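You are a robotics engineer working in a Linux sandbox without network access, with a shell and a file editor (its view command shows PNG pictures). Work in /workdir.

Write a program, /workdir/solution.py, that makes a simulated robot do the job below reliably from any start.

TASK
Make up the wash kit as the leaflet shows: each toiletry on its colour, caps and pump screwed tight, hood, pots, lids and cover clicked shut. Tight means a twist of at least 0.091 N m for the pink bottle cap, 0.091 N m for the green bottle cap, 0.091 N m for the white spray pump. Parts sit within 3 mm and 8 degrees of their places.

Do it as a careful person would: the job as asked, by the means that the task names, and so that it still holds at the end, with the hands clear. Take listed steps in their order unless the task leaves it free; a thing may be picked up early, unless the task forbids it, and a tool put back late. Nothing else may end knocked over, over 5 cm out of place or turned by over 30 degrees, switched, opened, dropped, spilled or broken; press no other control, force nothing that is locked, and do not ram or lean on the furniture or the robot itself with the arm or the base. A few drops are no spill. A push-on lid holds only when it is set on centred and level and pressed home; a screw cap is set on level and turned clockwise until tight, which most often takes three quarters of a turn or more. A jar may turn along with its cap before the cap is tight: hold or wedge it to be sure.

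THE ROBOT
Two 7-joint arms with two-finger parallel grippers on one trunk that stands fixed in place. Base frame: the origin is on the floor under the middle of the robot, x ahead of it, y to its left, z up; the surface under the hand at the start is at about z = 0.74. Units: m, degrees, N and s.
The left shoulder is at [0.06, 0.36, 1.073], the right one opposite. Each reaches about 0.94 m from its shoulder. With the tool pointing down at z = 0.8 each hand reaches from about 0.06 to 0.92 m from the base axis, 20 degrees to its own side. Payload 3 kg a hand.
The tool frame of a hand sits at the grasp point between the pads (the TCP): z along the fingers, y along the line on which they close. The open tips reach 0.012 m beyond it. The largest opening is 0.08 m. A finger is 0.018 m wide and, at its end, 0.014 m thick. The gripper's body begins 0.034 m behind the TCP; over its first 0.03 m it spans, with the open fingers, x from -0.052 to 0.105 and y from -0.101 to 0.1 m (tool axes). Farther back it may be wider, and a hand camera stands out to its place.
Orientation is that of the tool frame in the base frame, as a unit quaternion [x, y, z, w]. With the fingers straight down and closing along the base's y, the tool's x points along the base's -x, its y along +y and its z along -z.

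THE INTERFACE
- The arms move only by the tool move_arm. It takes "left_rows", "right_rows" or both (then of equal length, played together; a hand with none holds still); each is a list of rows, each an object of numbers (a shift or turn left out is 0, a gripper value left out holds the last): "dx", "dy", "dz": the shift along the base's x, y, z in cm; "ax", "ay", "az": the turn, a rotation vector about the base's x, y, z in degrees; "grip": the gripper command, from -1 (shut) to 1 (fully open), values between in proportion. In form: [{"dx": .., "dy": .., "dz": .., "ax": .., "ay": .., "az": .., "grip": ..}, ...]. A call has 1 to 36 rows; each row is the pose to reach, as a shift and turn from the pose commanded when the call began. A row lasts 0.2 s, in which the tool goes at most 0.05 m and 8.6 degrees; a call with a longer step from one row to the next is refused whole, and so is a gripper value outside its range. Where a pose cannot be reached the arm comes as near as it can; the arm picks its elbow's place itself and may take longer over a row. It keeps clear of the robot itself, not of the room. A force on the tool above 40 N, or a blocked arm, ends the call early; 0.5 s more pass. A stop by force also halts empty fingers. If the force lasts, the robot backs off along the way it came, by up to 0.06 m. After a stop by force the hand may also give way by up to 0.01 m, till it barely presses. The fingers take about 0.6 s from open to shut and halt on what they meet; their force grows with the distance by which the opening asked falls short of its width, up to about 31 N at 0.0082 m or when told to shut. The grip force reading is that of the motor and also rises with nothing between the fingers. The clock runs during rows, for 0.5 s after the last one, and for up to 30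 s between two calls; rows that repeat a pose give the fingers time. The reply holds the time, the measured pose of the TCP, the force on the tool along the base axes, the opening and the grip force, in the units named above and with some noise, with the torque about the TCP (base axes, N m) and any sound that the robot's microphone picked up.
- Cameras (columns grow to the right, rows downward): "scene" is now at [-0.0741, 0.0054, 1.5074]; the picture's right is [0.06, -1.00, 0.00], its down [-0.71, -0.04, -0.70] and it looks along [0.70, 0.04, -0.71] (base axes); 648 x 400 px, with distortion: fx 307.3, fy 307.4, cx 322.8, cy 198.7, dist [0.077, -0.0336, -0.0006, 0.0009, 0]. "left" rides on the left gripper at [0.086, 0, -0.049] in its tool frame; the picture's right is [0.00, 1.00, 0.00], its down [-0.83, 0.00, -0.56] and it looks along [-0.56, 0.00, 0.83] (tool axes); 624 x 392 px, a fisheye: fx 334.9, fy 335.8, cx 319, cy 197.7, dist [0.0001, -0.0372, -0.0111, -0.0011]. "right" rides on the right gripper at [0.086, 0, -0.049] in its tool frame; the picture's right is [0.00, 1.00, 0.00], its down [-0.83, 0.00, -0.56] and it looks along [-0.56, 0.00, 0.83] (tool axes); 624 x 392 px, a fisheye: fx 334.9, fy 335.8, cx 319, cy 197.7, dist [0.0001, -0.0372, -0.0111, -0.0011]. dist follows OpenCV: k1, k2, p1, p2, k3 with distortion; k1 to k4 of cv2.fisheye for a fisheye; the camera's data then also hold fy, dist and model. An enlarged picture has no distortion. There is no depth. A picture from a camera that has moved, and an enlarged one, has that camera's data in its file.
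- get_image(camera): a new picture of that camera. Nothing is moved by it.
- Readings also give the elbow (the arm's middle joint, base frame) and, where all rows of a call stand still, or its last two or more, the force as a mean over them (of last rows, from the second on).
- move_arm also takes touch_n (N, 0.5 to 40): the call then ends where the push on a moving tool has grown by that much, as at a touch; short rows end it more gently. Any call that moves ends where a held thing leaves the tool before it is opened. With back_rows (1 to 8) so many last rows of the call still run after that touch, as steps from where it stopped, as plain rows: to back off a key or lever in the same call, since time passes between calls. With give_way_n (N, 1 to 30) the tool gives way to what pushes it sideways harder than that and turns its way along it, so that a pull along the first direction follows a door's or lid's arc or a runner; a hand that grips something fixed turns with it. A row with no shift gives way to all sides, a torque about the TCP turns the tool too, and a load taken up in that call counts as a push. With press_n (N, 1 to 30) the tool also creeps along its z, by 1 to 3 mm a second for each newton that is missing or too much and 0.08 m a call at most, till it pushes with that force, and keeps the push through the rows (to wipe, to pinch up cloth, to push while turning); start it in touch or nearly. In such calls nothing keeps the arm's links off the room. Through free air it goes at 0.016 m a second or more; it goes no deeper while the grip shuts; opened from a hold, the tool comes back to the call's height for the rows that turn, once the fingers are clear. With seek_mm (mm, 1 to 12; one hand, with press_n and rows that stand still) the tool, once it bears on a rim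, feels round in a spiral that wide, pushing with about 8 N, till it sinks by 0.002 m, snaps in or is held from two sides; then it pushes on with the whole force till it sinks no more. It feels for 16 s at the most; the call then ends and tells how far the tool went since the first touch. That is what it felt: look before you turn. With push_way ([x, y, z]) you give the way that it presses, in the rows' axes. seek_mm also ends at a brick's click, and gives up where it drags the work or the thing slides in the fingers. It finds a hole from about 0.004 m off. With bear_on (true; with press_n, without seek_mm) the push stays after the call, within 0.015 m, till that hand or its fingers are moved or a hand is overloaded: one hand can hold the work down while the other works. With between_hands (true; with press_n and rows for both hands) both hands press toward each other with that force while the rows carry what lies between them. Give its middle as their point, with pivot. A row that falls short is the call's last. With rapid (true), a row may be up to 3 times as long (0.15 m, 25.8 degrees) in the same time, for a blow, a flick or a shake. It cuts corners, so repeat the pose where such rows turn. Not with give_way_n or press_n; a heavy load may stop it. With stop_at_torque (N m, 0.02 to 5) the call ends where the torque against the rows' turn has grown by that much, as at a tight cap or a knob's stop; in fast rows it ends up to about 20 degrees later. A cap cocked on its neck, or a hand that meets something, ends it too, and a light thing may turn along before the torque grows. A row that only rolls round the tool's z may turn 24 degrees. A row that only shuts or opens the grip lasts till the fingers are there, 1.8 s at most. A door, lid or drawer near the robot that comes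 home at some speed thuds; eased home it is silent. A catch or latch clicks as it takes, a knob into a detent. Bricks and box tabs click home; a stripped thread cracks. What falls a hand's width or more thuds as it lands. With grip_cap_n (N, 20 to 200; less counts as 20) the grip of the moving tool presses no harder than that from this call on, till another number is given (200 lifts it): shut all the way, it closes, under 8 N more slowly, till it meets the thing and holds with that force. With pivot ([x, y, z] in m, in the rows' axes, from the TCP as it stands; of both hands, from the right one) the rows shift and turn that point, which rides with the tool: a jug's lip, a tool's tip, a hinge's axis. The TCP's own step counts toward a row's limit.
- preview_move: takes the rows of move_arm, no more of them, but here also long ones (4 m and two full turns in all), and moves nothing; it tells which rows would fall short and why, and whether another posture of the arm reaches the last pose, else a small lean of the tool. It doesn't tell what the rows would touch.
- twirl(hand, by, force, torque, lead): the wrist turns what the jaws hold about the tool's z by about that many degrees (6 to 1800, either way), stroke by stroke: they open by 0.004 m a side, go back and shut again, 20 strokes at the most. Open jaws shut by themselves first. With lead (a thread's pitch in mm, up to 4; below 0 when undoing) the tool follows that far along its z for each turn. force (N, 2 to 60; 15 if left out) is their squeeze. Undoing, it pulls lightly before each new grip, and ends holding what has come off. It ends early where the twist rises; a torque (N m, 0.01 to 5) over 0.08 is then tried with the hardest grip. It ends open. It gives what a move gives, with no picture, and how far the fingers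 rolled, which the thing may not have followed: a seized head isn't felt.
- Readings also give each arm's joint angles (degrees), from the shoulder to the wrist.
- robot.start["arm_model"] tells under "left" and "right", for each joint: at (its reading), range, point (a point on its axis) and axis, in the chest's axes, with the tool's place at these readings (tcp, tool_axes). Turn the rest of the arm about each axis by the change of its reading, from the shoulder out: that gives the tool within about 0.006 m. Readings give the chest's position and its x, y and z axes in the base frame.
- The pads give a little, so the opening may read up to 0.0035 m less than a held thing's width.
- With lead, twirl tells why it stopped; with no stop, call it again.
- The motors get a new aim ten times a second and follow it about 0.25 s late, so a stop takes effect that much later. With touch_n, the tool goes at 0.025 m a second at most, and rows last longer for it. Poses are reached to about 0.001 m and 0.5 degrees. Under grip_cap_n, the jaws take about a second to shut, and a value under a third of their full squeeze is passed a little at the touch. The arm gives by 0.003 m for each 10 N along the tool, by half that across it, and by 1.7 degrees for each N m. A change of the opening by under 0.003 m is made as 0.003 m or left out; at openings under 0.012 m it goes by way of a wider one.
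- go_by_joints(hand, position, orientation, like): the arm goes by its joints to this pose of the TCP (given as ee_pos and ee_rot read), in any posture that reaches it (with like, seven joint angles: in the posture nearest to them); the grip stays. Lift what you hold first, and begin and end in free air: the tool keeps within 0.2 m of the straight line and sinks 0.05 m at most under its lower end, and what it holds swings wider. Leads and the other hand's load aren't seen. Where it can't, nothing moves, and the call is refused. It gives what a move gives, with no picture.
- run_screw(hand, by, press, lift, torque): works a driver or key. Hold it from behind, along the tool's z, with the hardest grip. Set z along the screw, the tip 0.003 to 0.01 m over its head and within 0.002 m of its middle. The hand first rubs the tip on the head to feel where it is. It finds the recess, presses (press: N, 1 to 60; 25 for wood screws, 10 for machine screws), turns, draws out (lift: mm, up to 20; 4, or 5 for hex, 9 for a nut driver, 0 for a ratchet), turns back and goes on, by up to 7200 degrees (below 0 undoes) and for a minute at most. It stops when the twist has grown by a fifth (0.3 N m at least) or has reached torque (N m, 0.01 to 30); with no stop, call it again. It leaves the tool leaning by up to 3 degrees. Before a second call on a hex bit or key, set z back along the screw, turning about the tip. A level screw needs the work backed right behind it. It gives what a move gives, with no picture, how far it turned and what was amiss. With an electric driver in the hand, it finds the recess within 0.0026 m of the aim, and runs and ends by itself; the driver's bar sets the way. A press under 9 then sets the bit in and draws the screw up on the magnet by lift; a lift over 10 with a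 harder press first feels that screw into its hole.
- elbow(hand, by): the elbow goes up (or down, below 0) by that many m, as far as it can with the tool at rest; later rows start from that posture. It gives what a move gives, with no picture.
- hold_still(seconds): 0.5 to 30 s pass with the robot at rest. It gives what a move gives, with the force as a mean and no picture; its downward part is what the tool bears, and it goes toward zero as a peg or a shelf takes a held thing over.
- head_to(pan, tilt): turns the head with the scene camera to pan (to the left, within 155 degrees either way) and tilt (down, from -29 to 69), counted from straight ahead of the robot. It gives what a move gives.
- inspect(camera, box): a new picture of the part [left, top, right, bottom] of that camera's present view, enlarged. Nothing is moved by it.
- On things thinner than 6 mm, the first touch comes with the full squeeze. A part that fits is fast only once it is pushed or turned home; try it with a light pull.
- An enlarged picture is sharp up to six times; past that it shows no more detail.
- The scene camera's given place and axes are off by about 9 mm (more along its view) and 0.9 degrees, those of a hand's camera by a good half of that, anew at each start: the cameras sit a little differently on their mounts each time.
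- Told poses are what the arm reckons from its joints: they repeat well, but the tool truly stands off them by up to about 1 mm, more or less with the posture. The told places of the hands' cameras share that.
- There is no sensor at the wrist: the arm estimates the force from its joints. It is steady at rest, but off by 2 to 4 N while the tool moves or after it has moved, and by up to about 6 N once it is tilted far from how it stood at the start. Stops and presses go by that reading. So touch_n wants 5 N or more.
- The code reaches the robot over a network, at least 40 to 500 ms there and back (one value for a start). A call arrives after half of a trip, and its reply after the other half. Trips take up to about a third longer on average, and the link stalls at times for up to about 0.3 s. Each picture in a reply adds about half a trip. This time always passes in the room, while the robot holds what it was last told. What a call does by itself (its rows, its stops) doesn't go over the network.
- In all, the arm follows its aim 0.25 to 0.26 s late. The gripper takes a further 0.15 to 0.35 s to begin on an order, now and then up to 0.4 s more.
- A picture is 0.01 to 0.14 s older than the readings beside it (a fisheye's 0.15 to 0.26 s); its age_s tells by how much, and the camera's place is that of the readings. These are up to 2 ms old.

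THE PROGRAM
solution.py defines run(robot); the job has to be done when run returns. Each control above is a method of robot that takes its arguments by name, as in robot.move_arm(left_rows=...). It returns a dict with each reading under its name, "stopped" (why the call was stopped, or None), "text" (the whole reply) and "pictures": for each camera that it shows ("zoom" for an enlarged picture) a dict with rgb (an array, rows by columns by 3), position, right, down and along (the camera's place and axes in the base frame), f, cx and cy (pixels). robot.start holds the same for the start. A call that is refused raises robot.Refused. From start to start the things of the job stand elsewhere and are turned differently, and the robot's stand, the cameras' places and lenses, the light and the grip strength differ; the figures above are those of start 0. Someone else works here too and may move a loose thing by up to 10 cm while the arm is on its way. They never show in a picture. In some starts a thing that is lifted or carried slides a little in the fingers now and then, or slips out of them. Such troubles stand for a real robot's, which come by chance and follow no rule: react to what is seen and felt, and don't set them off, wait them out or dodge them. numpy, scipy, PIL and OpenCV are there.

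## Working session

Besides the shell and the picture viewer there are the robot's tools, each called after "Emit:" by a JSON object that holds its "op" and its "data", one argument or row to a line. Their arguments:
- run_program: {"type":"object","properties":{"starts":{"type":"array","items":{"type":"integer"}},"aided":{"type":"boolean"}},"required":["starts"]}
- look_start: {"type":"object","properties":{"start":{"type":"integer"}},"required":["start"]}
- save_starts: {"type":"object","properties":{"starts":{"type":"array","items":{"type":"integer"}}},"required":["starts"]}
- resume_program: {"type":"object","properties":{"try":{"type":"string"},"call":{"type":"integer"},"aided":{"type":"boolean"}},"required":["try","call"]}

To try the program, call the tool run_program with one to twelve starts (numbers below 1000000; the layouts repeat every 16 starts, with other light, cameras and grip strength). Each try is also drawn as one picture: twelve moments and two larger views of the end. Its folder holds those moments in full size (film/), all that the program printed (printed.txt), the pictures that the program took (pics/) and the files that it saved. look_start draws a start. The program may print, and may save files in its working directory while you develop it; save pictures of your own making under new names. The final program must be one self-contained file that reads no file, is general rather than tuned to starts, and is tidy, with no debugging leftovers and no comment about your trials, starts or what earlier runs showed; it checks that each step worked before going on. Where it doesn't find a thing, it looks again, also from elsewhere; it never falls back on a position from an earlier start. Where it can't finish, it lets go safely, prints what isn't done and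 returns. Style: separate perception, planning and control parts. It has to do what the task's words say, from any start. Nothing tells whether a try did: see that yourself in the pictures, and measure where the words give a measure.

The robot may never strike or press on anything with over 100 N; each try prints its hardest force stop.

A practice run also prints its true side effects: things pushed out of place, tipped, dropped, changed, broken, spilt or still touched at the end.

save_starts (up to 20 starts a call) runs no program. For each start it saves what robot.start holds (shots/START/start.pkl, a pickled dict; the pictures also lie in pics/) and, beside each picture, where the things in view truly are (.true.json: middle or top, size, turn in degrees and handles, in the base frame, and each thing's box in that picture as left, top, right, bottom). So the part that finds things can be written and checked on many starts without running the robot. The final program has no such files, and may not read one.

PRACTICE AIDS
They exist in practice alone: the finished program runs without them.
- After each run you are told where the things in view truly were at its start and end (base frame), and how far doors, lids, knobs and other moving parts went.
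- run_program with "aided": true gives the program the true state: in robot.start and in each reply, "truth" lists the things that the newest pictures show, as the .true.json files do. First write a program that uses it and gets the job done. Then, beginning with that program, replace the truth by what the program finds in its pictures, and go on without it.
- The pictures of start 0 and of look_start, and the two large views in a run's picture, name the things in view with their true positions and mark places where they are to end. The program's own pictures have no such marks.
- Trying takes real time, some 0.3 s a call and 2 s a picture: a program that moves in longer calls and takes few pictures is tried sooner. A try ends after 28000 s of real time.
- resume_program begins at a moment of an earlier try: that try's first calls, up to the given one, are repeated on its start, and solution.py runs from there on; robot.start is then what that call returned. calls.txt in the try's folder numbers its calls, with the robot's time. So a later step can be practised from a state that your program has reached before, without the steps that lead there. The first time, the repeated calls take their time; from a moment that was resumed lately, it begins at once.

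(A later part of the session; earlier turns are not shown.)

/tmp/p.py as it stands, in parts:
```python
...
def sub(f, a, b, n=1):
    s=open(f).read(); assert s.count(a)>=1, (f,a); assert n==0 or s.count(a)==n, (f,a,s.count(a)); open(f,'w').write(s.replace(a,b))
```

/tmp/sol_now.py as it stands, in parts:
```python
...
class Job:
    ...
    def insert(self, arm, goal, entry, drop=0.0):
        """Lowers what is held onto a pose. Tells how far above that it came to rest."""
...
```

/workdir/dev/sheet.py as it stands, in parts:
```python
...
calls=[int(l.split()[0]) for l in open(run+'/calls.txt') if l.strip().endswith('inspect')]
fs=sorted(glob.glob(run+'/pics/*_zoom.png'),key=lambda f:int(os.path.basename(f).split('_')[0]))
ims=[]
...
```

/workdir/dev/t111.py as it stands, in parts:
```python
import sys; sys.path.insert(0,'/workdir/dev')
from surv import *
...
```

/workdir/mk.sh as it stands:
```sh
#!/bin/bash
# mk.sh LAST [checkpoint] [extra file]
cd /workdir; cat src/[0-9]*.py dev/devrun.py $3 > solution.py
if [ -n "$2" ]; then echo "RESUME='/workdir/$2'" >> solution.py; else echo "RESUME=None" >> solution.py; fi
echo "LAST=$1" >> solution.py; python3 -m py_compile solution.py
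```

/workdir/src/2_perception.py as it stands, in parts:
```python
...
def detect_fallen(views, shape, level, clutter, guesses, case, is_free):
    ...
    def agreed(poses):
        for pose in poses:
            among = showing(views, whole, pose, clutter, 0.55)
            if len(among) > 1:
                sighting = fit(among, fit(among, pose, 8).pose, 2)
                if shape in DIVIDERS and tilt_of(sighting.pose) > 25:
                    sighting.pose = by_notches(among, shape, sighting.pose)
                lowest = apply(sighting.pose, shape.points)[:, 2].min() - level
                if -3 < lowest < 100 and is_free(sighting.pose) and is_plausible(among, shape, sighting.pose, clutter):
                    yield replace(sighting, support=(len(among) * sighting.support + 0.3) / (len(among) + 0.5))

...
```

```bash
cd /workdir; cat > /tmp/e5.py <<'E'
import sys; sys.path.insert(0,'/workdir/dev')
from p import sub
P='/workdir/src/2_perception.py'
sub(P,'if -3 < lowest < 100 and','if -3 - shape.height / 18 < lowest < 100 and')
E
python3 /tmp/e5.py;  python3 dev/t111.py | grep -v "seated\|table" | cut -c1-130; cat dev/drops2.py; cat dev/ev.sh dev/lg.sh; for r in 102 104 110; do echo == $r; grep -n "TROUBLE\|POSTURE\|stopped\|MOVED\|SLID\|set aside" runs/056_start$r/log.txt | cut -c1-170 | head -20; done
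```

```text
     [('[604.9 257.9 746.5]', 99, 0.89, np.float32(0.84)), ('[604.9 258.0 746.6]', 99, 0.88, np.float32(0.84)), ('[582.3 248.8 795
     [('[604.5 257.4 746.2]', 96, 0.92, np.float32(0.88)), ('[604.5 257.4 746.1]', 96, 0.92, np.float32(0.88)), ('[604.5 257.4 746
     [('[604.0 257.7 747.1]', 98, 0.93, np.float32(0.8)), ('[604.0 257.7 747.1]', 98, 0.93, np.float32(0.8)), ('[604.0 257.7 747.2
     [('[604.1 257.6 747.0]', 98, 0.93, np.float32(0.8)), ('[604.1 257.6 747.0]', 98, 0.92, np.float32(0.8)), ('[604.1 257.6 747.0
     [('[603.9 257.5 747.0]', 97, 0.88, np.float32(0.66)), ('[603.9 257.5 747.0]', 97, 0.88, np.float32(0.66)), ('[603.9 257.5 747
     [('[603.8 256.9 746.4]', 96, 0.88, np.float32(0.6)), ('[603.8 256.9 746.4]', 96, 0.88, np.float32(0.6)), ('[590.8 227.9 795.1
     [('[603.5 257.0 746.5]', 98, 0.87, np.float32(0.37))] 1.8
     [('[603.6 258.4 747.8]', 98, 0.89, np.float32(0.68)), ('[603.6 258.4 747.8]', 98, 0.89, np.float32(0.68)), ('[603.6 258.4 747
     [] 0.4

# ---- harness: lets parts go during the carry, as a slip would
DROP = dict(rng=None, done=set(), at={}, out=[])
_carry = Handler.carry
def carry(self, arm, goal, entry):
    name = arm.grasp.name
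    if DROP['rng'] is None: DROP['rng'] = np.random.default_rng(int(abs(self.world.poses['tube'][0, 3]) * 100) + SEED)
    rng = DROP['rng']
    if name in DROP['done'] or name != DROP.get('now') or name not in DROPPING: return _carry(self, arm, goal, entry)
    DROP['done'].add(name)
    if rng.random() > DROPPING[name]: return _carry(self, arm, goal, entry)
    DROP['at'][name] = ROBOT.n
    self.lookout.watch_hold(arm)
    load = apply(arm.grasp.pose, SHAPES[name].points)
    corners = plan_carry(arm.reach, self.crew.obstacles(arm, name), arm.aim, raised(goal, entry + 20) @ inverse(arm.grasp.pose), arm.width, load)
    poses, start = [], arm.aim
    for corner in corners:
        line = [start] + (corner if isinstance(corner, list) else [corner])
        poses, start = poses + arm.reach.paced(line, 120) + line[-1:], line[-1]
    k = int(rng.integers(2, max(3, int(len(poses) * FAR))))
    over = [j for j, p in enumerate(poses[:-3]) if j > 1 and floor_gap(footprint(SHAPES[name], p @ arm.grasp.pose), footprint(CASE, self.world.poses['case'])) < 0]
    if OVER and over: k = int(rng.choice(over))
    while k > 30:
        arm.play(poses[:25]); poses, k = poses[25:], k - 25
    grasp, held = arm.grasp, poses[k] @ arm.grasp.pose
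    arm.grasp = None
    arm.play(poses[:k + 3], grasp.hold.width + 8, k)
    arm.grasp = grasp
    log('DROP %s row %d/%d at %s gap to case %.0f' % (name, k, len(poses), fmt(held), floor_gap(footprint(SHAPES[name], held), footprint(CASE, self.world.poses['case']))))
    raise Missing(name)
Handler.carry = carry
_pack = Job.pack
def pack(self, name):
    DROP['now'] = name
    _pack(self, name)
    if name in DROP['at']: DROP['out'].append('%s:%d' % (name, ROBOT.n - DROP['at'][name])); log('RESCUED %s' % name)
Job.pack = pack
def run(robot):
    global ROBOT
    ROBOT = Counting(robot, 0)
    if RESUME: job, first, ROBOT.n = Loader(open(RESUME, 'rb')).load()
    else: job, first = Job(ROBOT), 0
    upgrade(job); DROP['done'] = set(); lost = job.__dict__.setdefault('lost', set()); out = DROP['out']
    for k, (step, *arguments) in enumerate(job.steps()):
        if first <= k <= LAST:
            t, names = time.process_time(), []
            if arguments:
                lost |= {n for n in arguments[0] if {FITTINGS[n].base, FITTINGS[n].mark} & lost}
                names = [n for n in arguments[0] if n not in lost]; arguments = [names]
            elif lost: break
            try: step(*arguments)
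            except Exception:
                gone = [n for n in names if n not in job.done]; lost |= set(gone)
                log(traceback.format_exc()); log('LOST %s' % gone); out.append('LOST %s %s' % (gone, traceback.format_exc().strip().split('\n')[-1][-70:]))
                if not names or OVER: save(job, 20); break
                try:
                    if job.crew.busy.grasp: job.handler.put_back(job.crew.busy)
                    job.crew.busy.move(raised(job.crew.busy.aim, 60), speed=100)
                except Exception: log(traceback.format_exc()); break
            save(job, k + 1); log('== step %d done; resume ck%02d at call %d; t %.0f cpu %.0f' % (k, k + 1, ROBOT.n, ROBOT.t, time.process_time() - t))
    print('; '.join(out), [n for n in job.amiss if job.amiss[n]])
    try: job.withdraw()
    except Exception: log(traceback.format_exc())
#!/bin/bash
# ev.sh RUN : the events of a run, repeats left out
grep "DROP\|RESCUED\|LOST\|TROUBLE\|identified\|passing\|righting\|laying\|lifting\|drawing\|set aside\|stopped\|MOVED\|SLID" runs/$1/log.txt | awk '/DROP|TROUBLE|MOVED|SLID/{on=1} on' | sed 's/ | w.*//; s/ (left hand)//; s/; the commanded.*//' | awk '{k=$0; sub(/^#[0-9]+ /,"",k); if (k ~ /identified/) {k2=$2 $3 $4; if (k2==last) next; last=k2} else last=""; if (seen[k]++<2) print}' | cut -c1-${W:-150}
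#!/bin/bash
# lg.sh RUN FROM TO : log lines between calls
awk -v a=$2 -v b=${3:-99999} '{ if ($1 ~ /^#/) n=substr($1,2)+0; if (n>=a && n<=b) print }' runs/$1/log.txt | grep -v "^  File\|^    [a-z~^ ]*[~^]\+$\|^    [a-z]\|^Traceback\|true move.*tilt [012] " | cut -c1-${W:-170}
== 102
53:      POSTURE #66 left [17.0 62.0 22.0 68.0 -24.0 55.0 -30.0] elbow [351.1 237.9 1157.1]
57:      POSTURE #71 left [9.0 50.0 26.0 97.0 -31.0 40.0 -38.0] elbow [339.0 277.9 1222.1]
61:      POSTURE #79 left [-10.0 60.0 24.0 77.0 -27.0 50.0 -70.0] elbow [372.0 380.0 1168.9]
64:      POSTURE #81 left [-11.0 55.0 24.0 85.0 -28.0 46.0 -69.0] elbow [363.0 387.0 1190.9]
76:      POSTURE #87 left [-2.0 59.0 16.0 61.0 -15.0 62.0 6.0] elbow [372.1 347.1 1169.1]
83:      POSTURE #96 left [6.0 53.0 30.0 86.0 -32.0 50.0 -42.0] elbow [349.1 285.1 1204.8]
114:      POSTURE #117 left [-10.0 60.0 24.0 72.0 -26.0 54.0 -73.0] elbow [372.3 381.8 1169.1]
118:      POSTURE #123 left [21.0 44.0 10.0 95.0 -10.0 42.0 36.0] elbow [314.8 248.9 1243.8]
151:      POSTURE #158 left [-13.0 60.0 27.0 76.0 -30.0 51.0 -70.0] elbow [372.1 393.2 1165.0]
154:      POSTURE #161 left [20.0 50.0 16.0 86.0 -16.0 47.0 42.0] elbow [325.9 237.0 1216.9]
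337:      POSTURE #389 right [11.0 63.0 36.0 66.0 -37.0 62.0 -150.0] elbow [355.9 -253.0 1159.1]
338:      POSTURE #392 right [36.0 56.0 -4.0 68.0 3.0 55.0 71.0] elbow [314.2 -185.3 1180.0]
340:      POSTURE #397 right [12.0 62.0 34.0 67.0 -34.0 61.0 -150.0] elbow [354.9 -250.0 1161.1]
342:      POSTURE #402 right [37.0 57.0 -6.0 68.0 5.0 56.0 71.0] elbow [312.0 -179.9 1177.9]
344:      POSTURE #407 right [13.0 62.0 33.0 66.0 -33.0 60.0 -151.0] elbow [354.0 -248.0 1160.9]
345:      POSTURE #410 right [34.0 56.0 -1.0 68.0 1.0 55.0 37.0] elbow [318.0 -189.9 1179.2]
438:      POSTURE #543 right [41.0 64.0 19.0 65.0 -39.0 48.0 -109.0] elbow [281.9 -131.0 1141.0]
443:      POSTURE #549 right [15.0 43.0 18.0 101.0 -42.0 29.0 -118.0] elbow [317.2 -263.0 1250.1]
557:#692 TROUBLE there is no way to take the soap lid | w49.8 f[-1.7 0.0 -2.1] 
562:#697 set aside soap lid (820.2 -203.0 739.4 y-96.0) (720.0 -140.0 739.5 y-96.0)
== 104
56:#67 set aside pink bottle (576.3 61.1 739.0 y-90.0) (550.0 130.0 739.1 y-90.0)
73:#84 set aside green bottle (742.7 202.8 739.0 y-90.0) (750.0 430.0 739.1 y-90.0)
89:      POSTURE #109 left [-2.0 68.0 24.0 58.0 -9.0 54.0 -76.0] elbow [381.9 335.9 1124.8]
93:      POSTURE #114 left [-7.0 54.0 25.0 89.0 -9.0 37.0 -74.0] elbow [363.1 361.1 1195.9]
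109:      POSTURE #123 left [3.0 69.0 23.0 53.0 -25.0 62.0 -65.0] elbow [380.0 311.9 1115.3]
114:      POSTURE #129 left [9.0 49.0 26.0 91.0 -28.0 46.0 -36.0] elbow [338.0 277.1 1224.1]
146:      POSTURE #154 left [1.0 60.0 19.0 73.0 -22.0 50.0 -63.0] elbow [372.1 326.9 1163.1]
149:      POSTURE #157 left [24.0 41.0 7.0 100.0 -7.0 39.0 42.0] elbow [302.1 240.0 1257.1]
169:      POSTURE #181 left [-3.0 71.0 26.0 57.0 -12.0 53.0 -76.0] elbow [383.8 338.0 1107.2]
170:      POSTURE #183 left [12.0 33.0 18.0 75.0 -4.0 84.0 28.0] elbow [289.1 286.9 1294.0]
185:      POSTURE #190 left [0.0 67.0 23.0 56.0 -24.0 60.0 -67.0] elbow [380.8 326.9 1125.1]
189:      POSTURE #196 left [26.0 45.0 10.0 93.0 -10.0 43.0 47.0] elbow [306.3 224.0 1239.0]
542:      POSTURE #678 left [8.0 60.0 -6.0 67.0 6.0 53.0 -44.0] elbow [373.1 327.0 1158.9]
546:      POSTURE #684 left [35.0 37.0 -7.0 107.0 7.0 36.0 -14.0] elbow [274.1 221.0 1277.0]
576:#724 TROUBLE there is no way to take the soap lid | w30.9 f[-0.3 -1.6 -0.6] 
579:      POSTURE #727 right [12.0 61.0 3.0 55.0 -3.0 64.0 1.0] elbow [368.0 -288.0 1154.9]
582:#729 TROUBLE there is no way to take the soap lid | w30.9 f[0.3 -1.7 0.0] 
583:      POSTURE #730 right [4.0 37.0 -3.0 66.0 2.0 88.0 1.0] elbow [314.9 -343.9 1276.0]
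588:#734 set aside cover (819.7 -326.0 739.4 y-104.7) (780.0 -370.0 739.4 y-104.7)
599:#750 set aside soap lid (840.1 -166.2 739.4 y-116.4) (730.0 -150.0 739.4 y-116.4)
== 110
56:#67 set aside orange pot (649.9 72.6 739.4 y-90.0) (560.0 70.0 739.3 y-90.0)
73:#86 set aside purple pot (694.0 359.5 739.4 y-90.0) (740.0 490.0 739.3 y-90.0)
83:      POSTURE #104 left [16.0 59.0 17.0 74.0 -19.0 50.0 -51.0] elbow [354.0 253.0 1166.9]
86:      POSTURE #106 left [16.0 47.0 18.0 98.0 -21.0 38.0 -44.0] elbow [326.1 256.1 1231.1]
95:#116 TROUBLE there is no way to take the second short divider | w10.6 f[1.4 -0.3 0.8] 
103:#121 set aside blue bottle (715.3 289.8 739.3 y-90.0) (550.0 260.0 739.3 y-90.0)
115:      POSTURE #139 left [-14.0 60.0 21.0 77.0 -6.0 41.0 -69.0] elbow [370.0 404.0 1166.0]
118:      POSTURE #141 left [-15.0 54.0 22.0 90.0 -6.0 34.0 -68.0] elbow [358.0 407.0 1199.2]
133:      POSTURE #150 left [-16.0 67.0 28.0 62.0 -15.0 51.0 -66.0] elbow [376.8 412.0 1131.1]
138:      POSTURE #156 left [-1.0 52.0 34.0 94.0 -21.0 36.0 -53.0] elbow [352.0 317.9 1213.1]
170:      POSTURE #180 left [-6.0 60.0 13.0 72.0 -15.0 50.0 -60.0] elbow [373.0 373.0 1164.1]
173:      POSTURE #183 left [25.0 44.0 5.0 95.0 -5.0 42.0 32.0] elbow [308.0 235.1 1245.1]
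193:      POSTURE #205 left [-14.0 60.0 22.0 78.0 -7.0 40.0 -69.0] elbow [370.1 405.8 1166.0]
194:      POSTURE #207 left [6.0 27.0 16.0 84.0 -3.0 81.0 22.0] elbow [270.9 314.1 1318.2]
209:      POSTURE #216 left [-12.0 60.0 22.0 73.0 -24.0 52.0 -55.0] elbow [370.7 394.0 1166.1]
212:      POSTURE #220 left [22.0 49.0 14.0 86.0 -14.0 46.0 41.0] elbow [323.0 232.9 1218.9]
314:      POSTURE #322 right [14.0 60.0 30.0 67.0 -30.0 60.0 16.0] elbow [350.9 -245.9 1168.8]
316:      POSTURE #323 right [14.0 60.0 30.0 68.0 -30.0 60.0 16.0] elbow [351.0 -247.0 1171.0]
318:      POSTURE #325 right [14.0 60.0 30.0 68.0 -29.0 60.0 16.0] elbow [349.8 -247.1 1169.8]
319:      POSTURE #327 right [7.0 34.0 30.0 97.0 -20.0 54.0 44.0] elbow [289.8 -292.1 1295.0]
```

```bash
cd /workdir; ls runs/055_start100/film runs/055_start100; python3 -c "
from PIL import Image
print(Image.open('runs/055_start100/film.png').size)"; cat runs/055_start100/printed.txt
```

```text
runs/055_start100:
cal.cache
calls.txt
film
film.png
pics
printed.txt
solution.py

runs/055_start100/film:
00_0s.png
01_35s.png
02_75s.png
03_161s.png
04_225s.png
05_313s.png
06_515s.png
07_717s.png
08_944s.png
09_1109s.png
10_1298s.png
11_1468s.png
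(1280, 1000)
The wash kit is made up.
```

View /workdir/runs/055_start100/film.png

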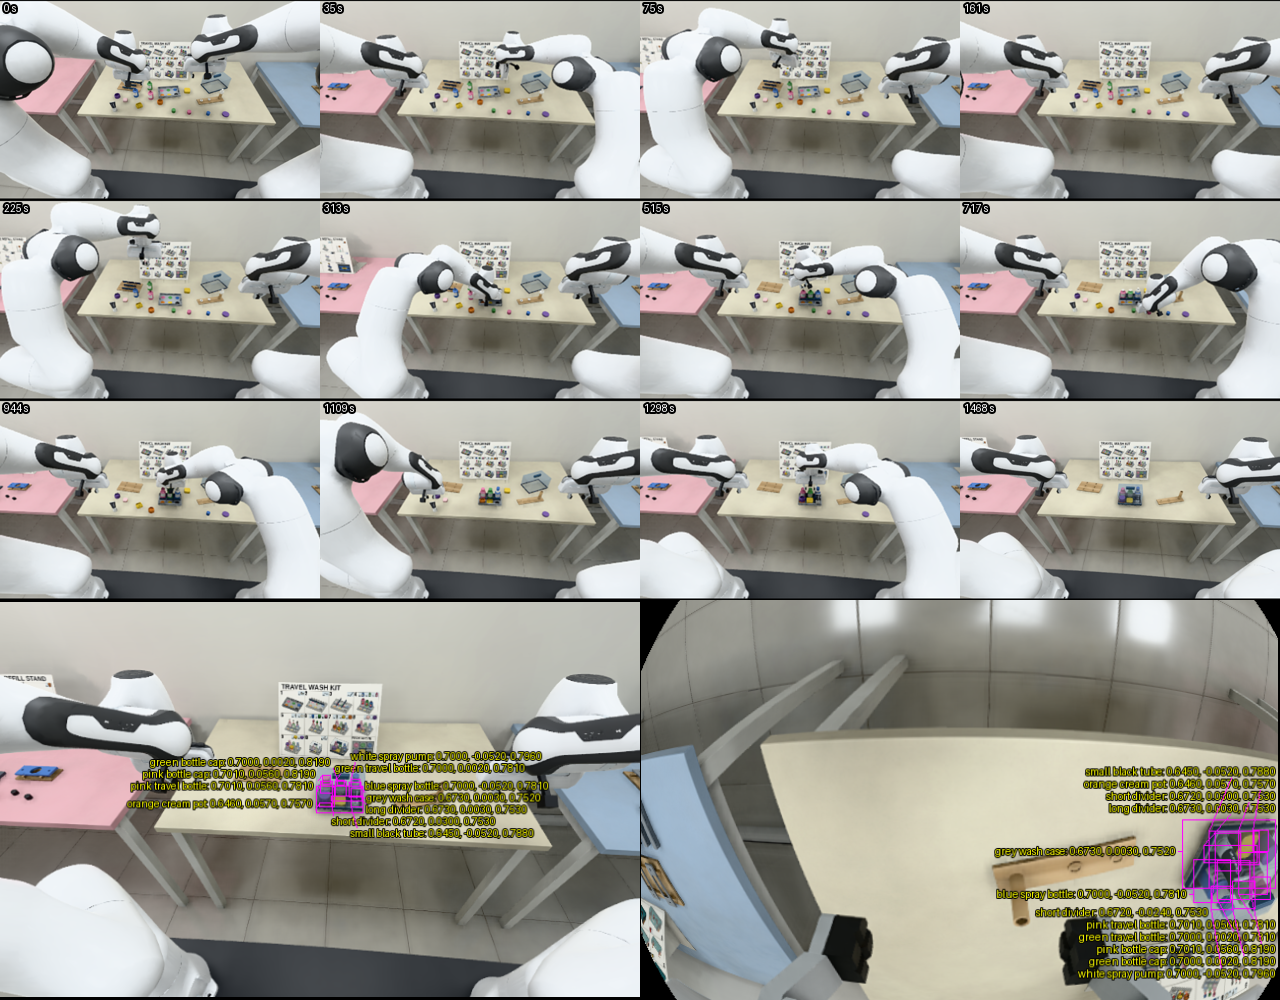

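```bash
cd /workdir; cat > dev/ends.py <<'E'
"""ends.py RUN... -> /tmp/ends.png : the case before the cover goes on, and the last picture"""
import sys,glob,os,cv2,numpy as np
ims=[]; S=int(os.environ.get('S',320))
for run in sys.argv[1:]:
    fs=sorted(glob.glob(run+'/pics/*_zoom.png'),key=lambda f:int(os.path.basename(f).split('_')[0]))
    for f in (fs[-9],fs[-1]):
        im=cv2.resize(cv2.imread(f),(S,S),interpolation=cv2.INTER_AREA); cv2.putText(im,run.split('start')[1],(4,22),0,.7,(255,0,255),2); ims.append(im)
while len(ims)%6: ims.append(0*ims[0])
cv2.imwrite('/tmp/ends.png',np.vstack([np.hstack(ims[k:k+6]) for k in range(0,len(ims),6)]))
E
python3 dev/ends.py runs/055_start10? runs/055_start110
```

```text
(no output)
```

View /tmp/ends.png

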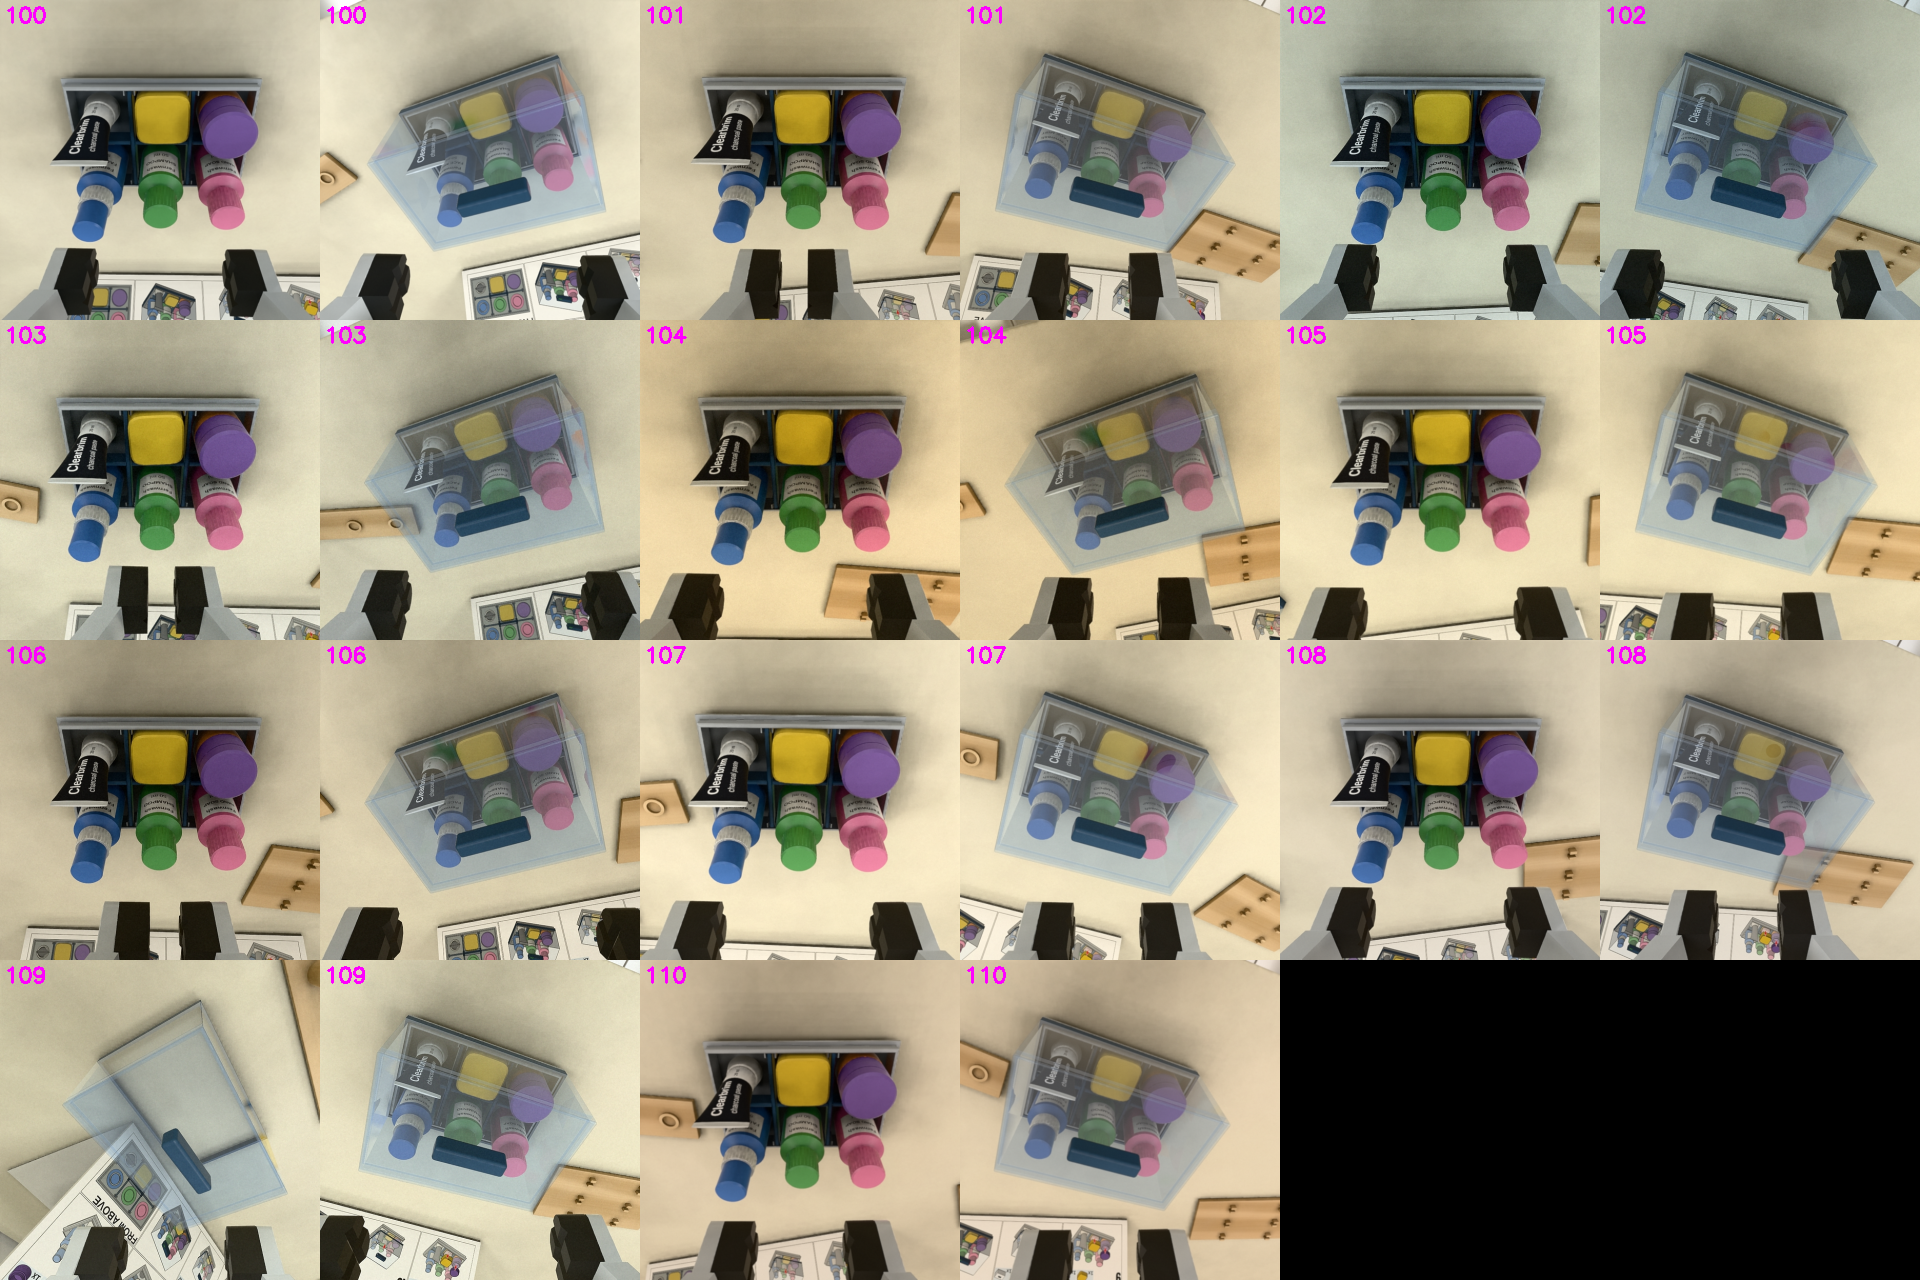

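```bash
cd /workdir; ./mk.sh 99 "" dev/drops2.py; echo "SEED=1;FAR=.95;OVER=False;DROPPING={'tube':1}" >> solution.py; python3 -m py_compile solution.py; df -h /workdir | tail -1
```

```text
/dev/vda        252G  5.4G   76G   7% /
```

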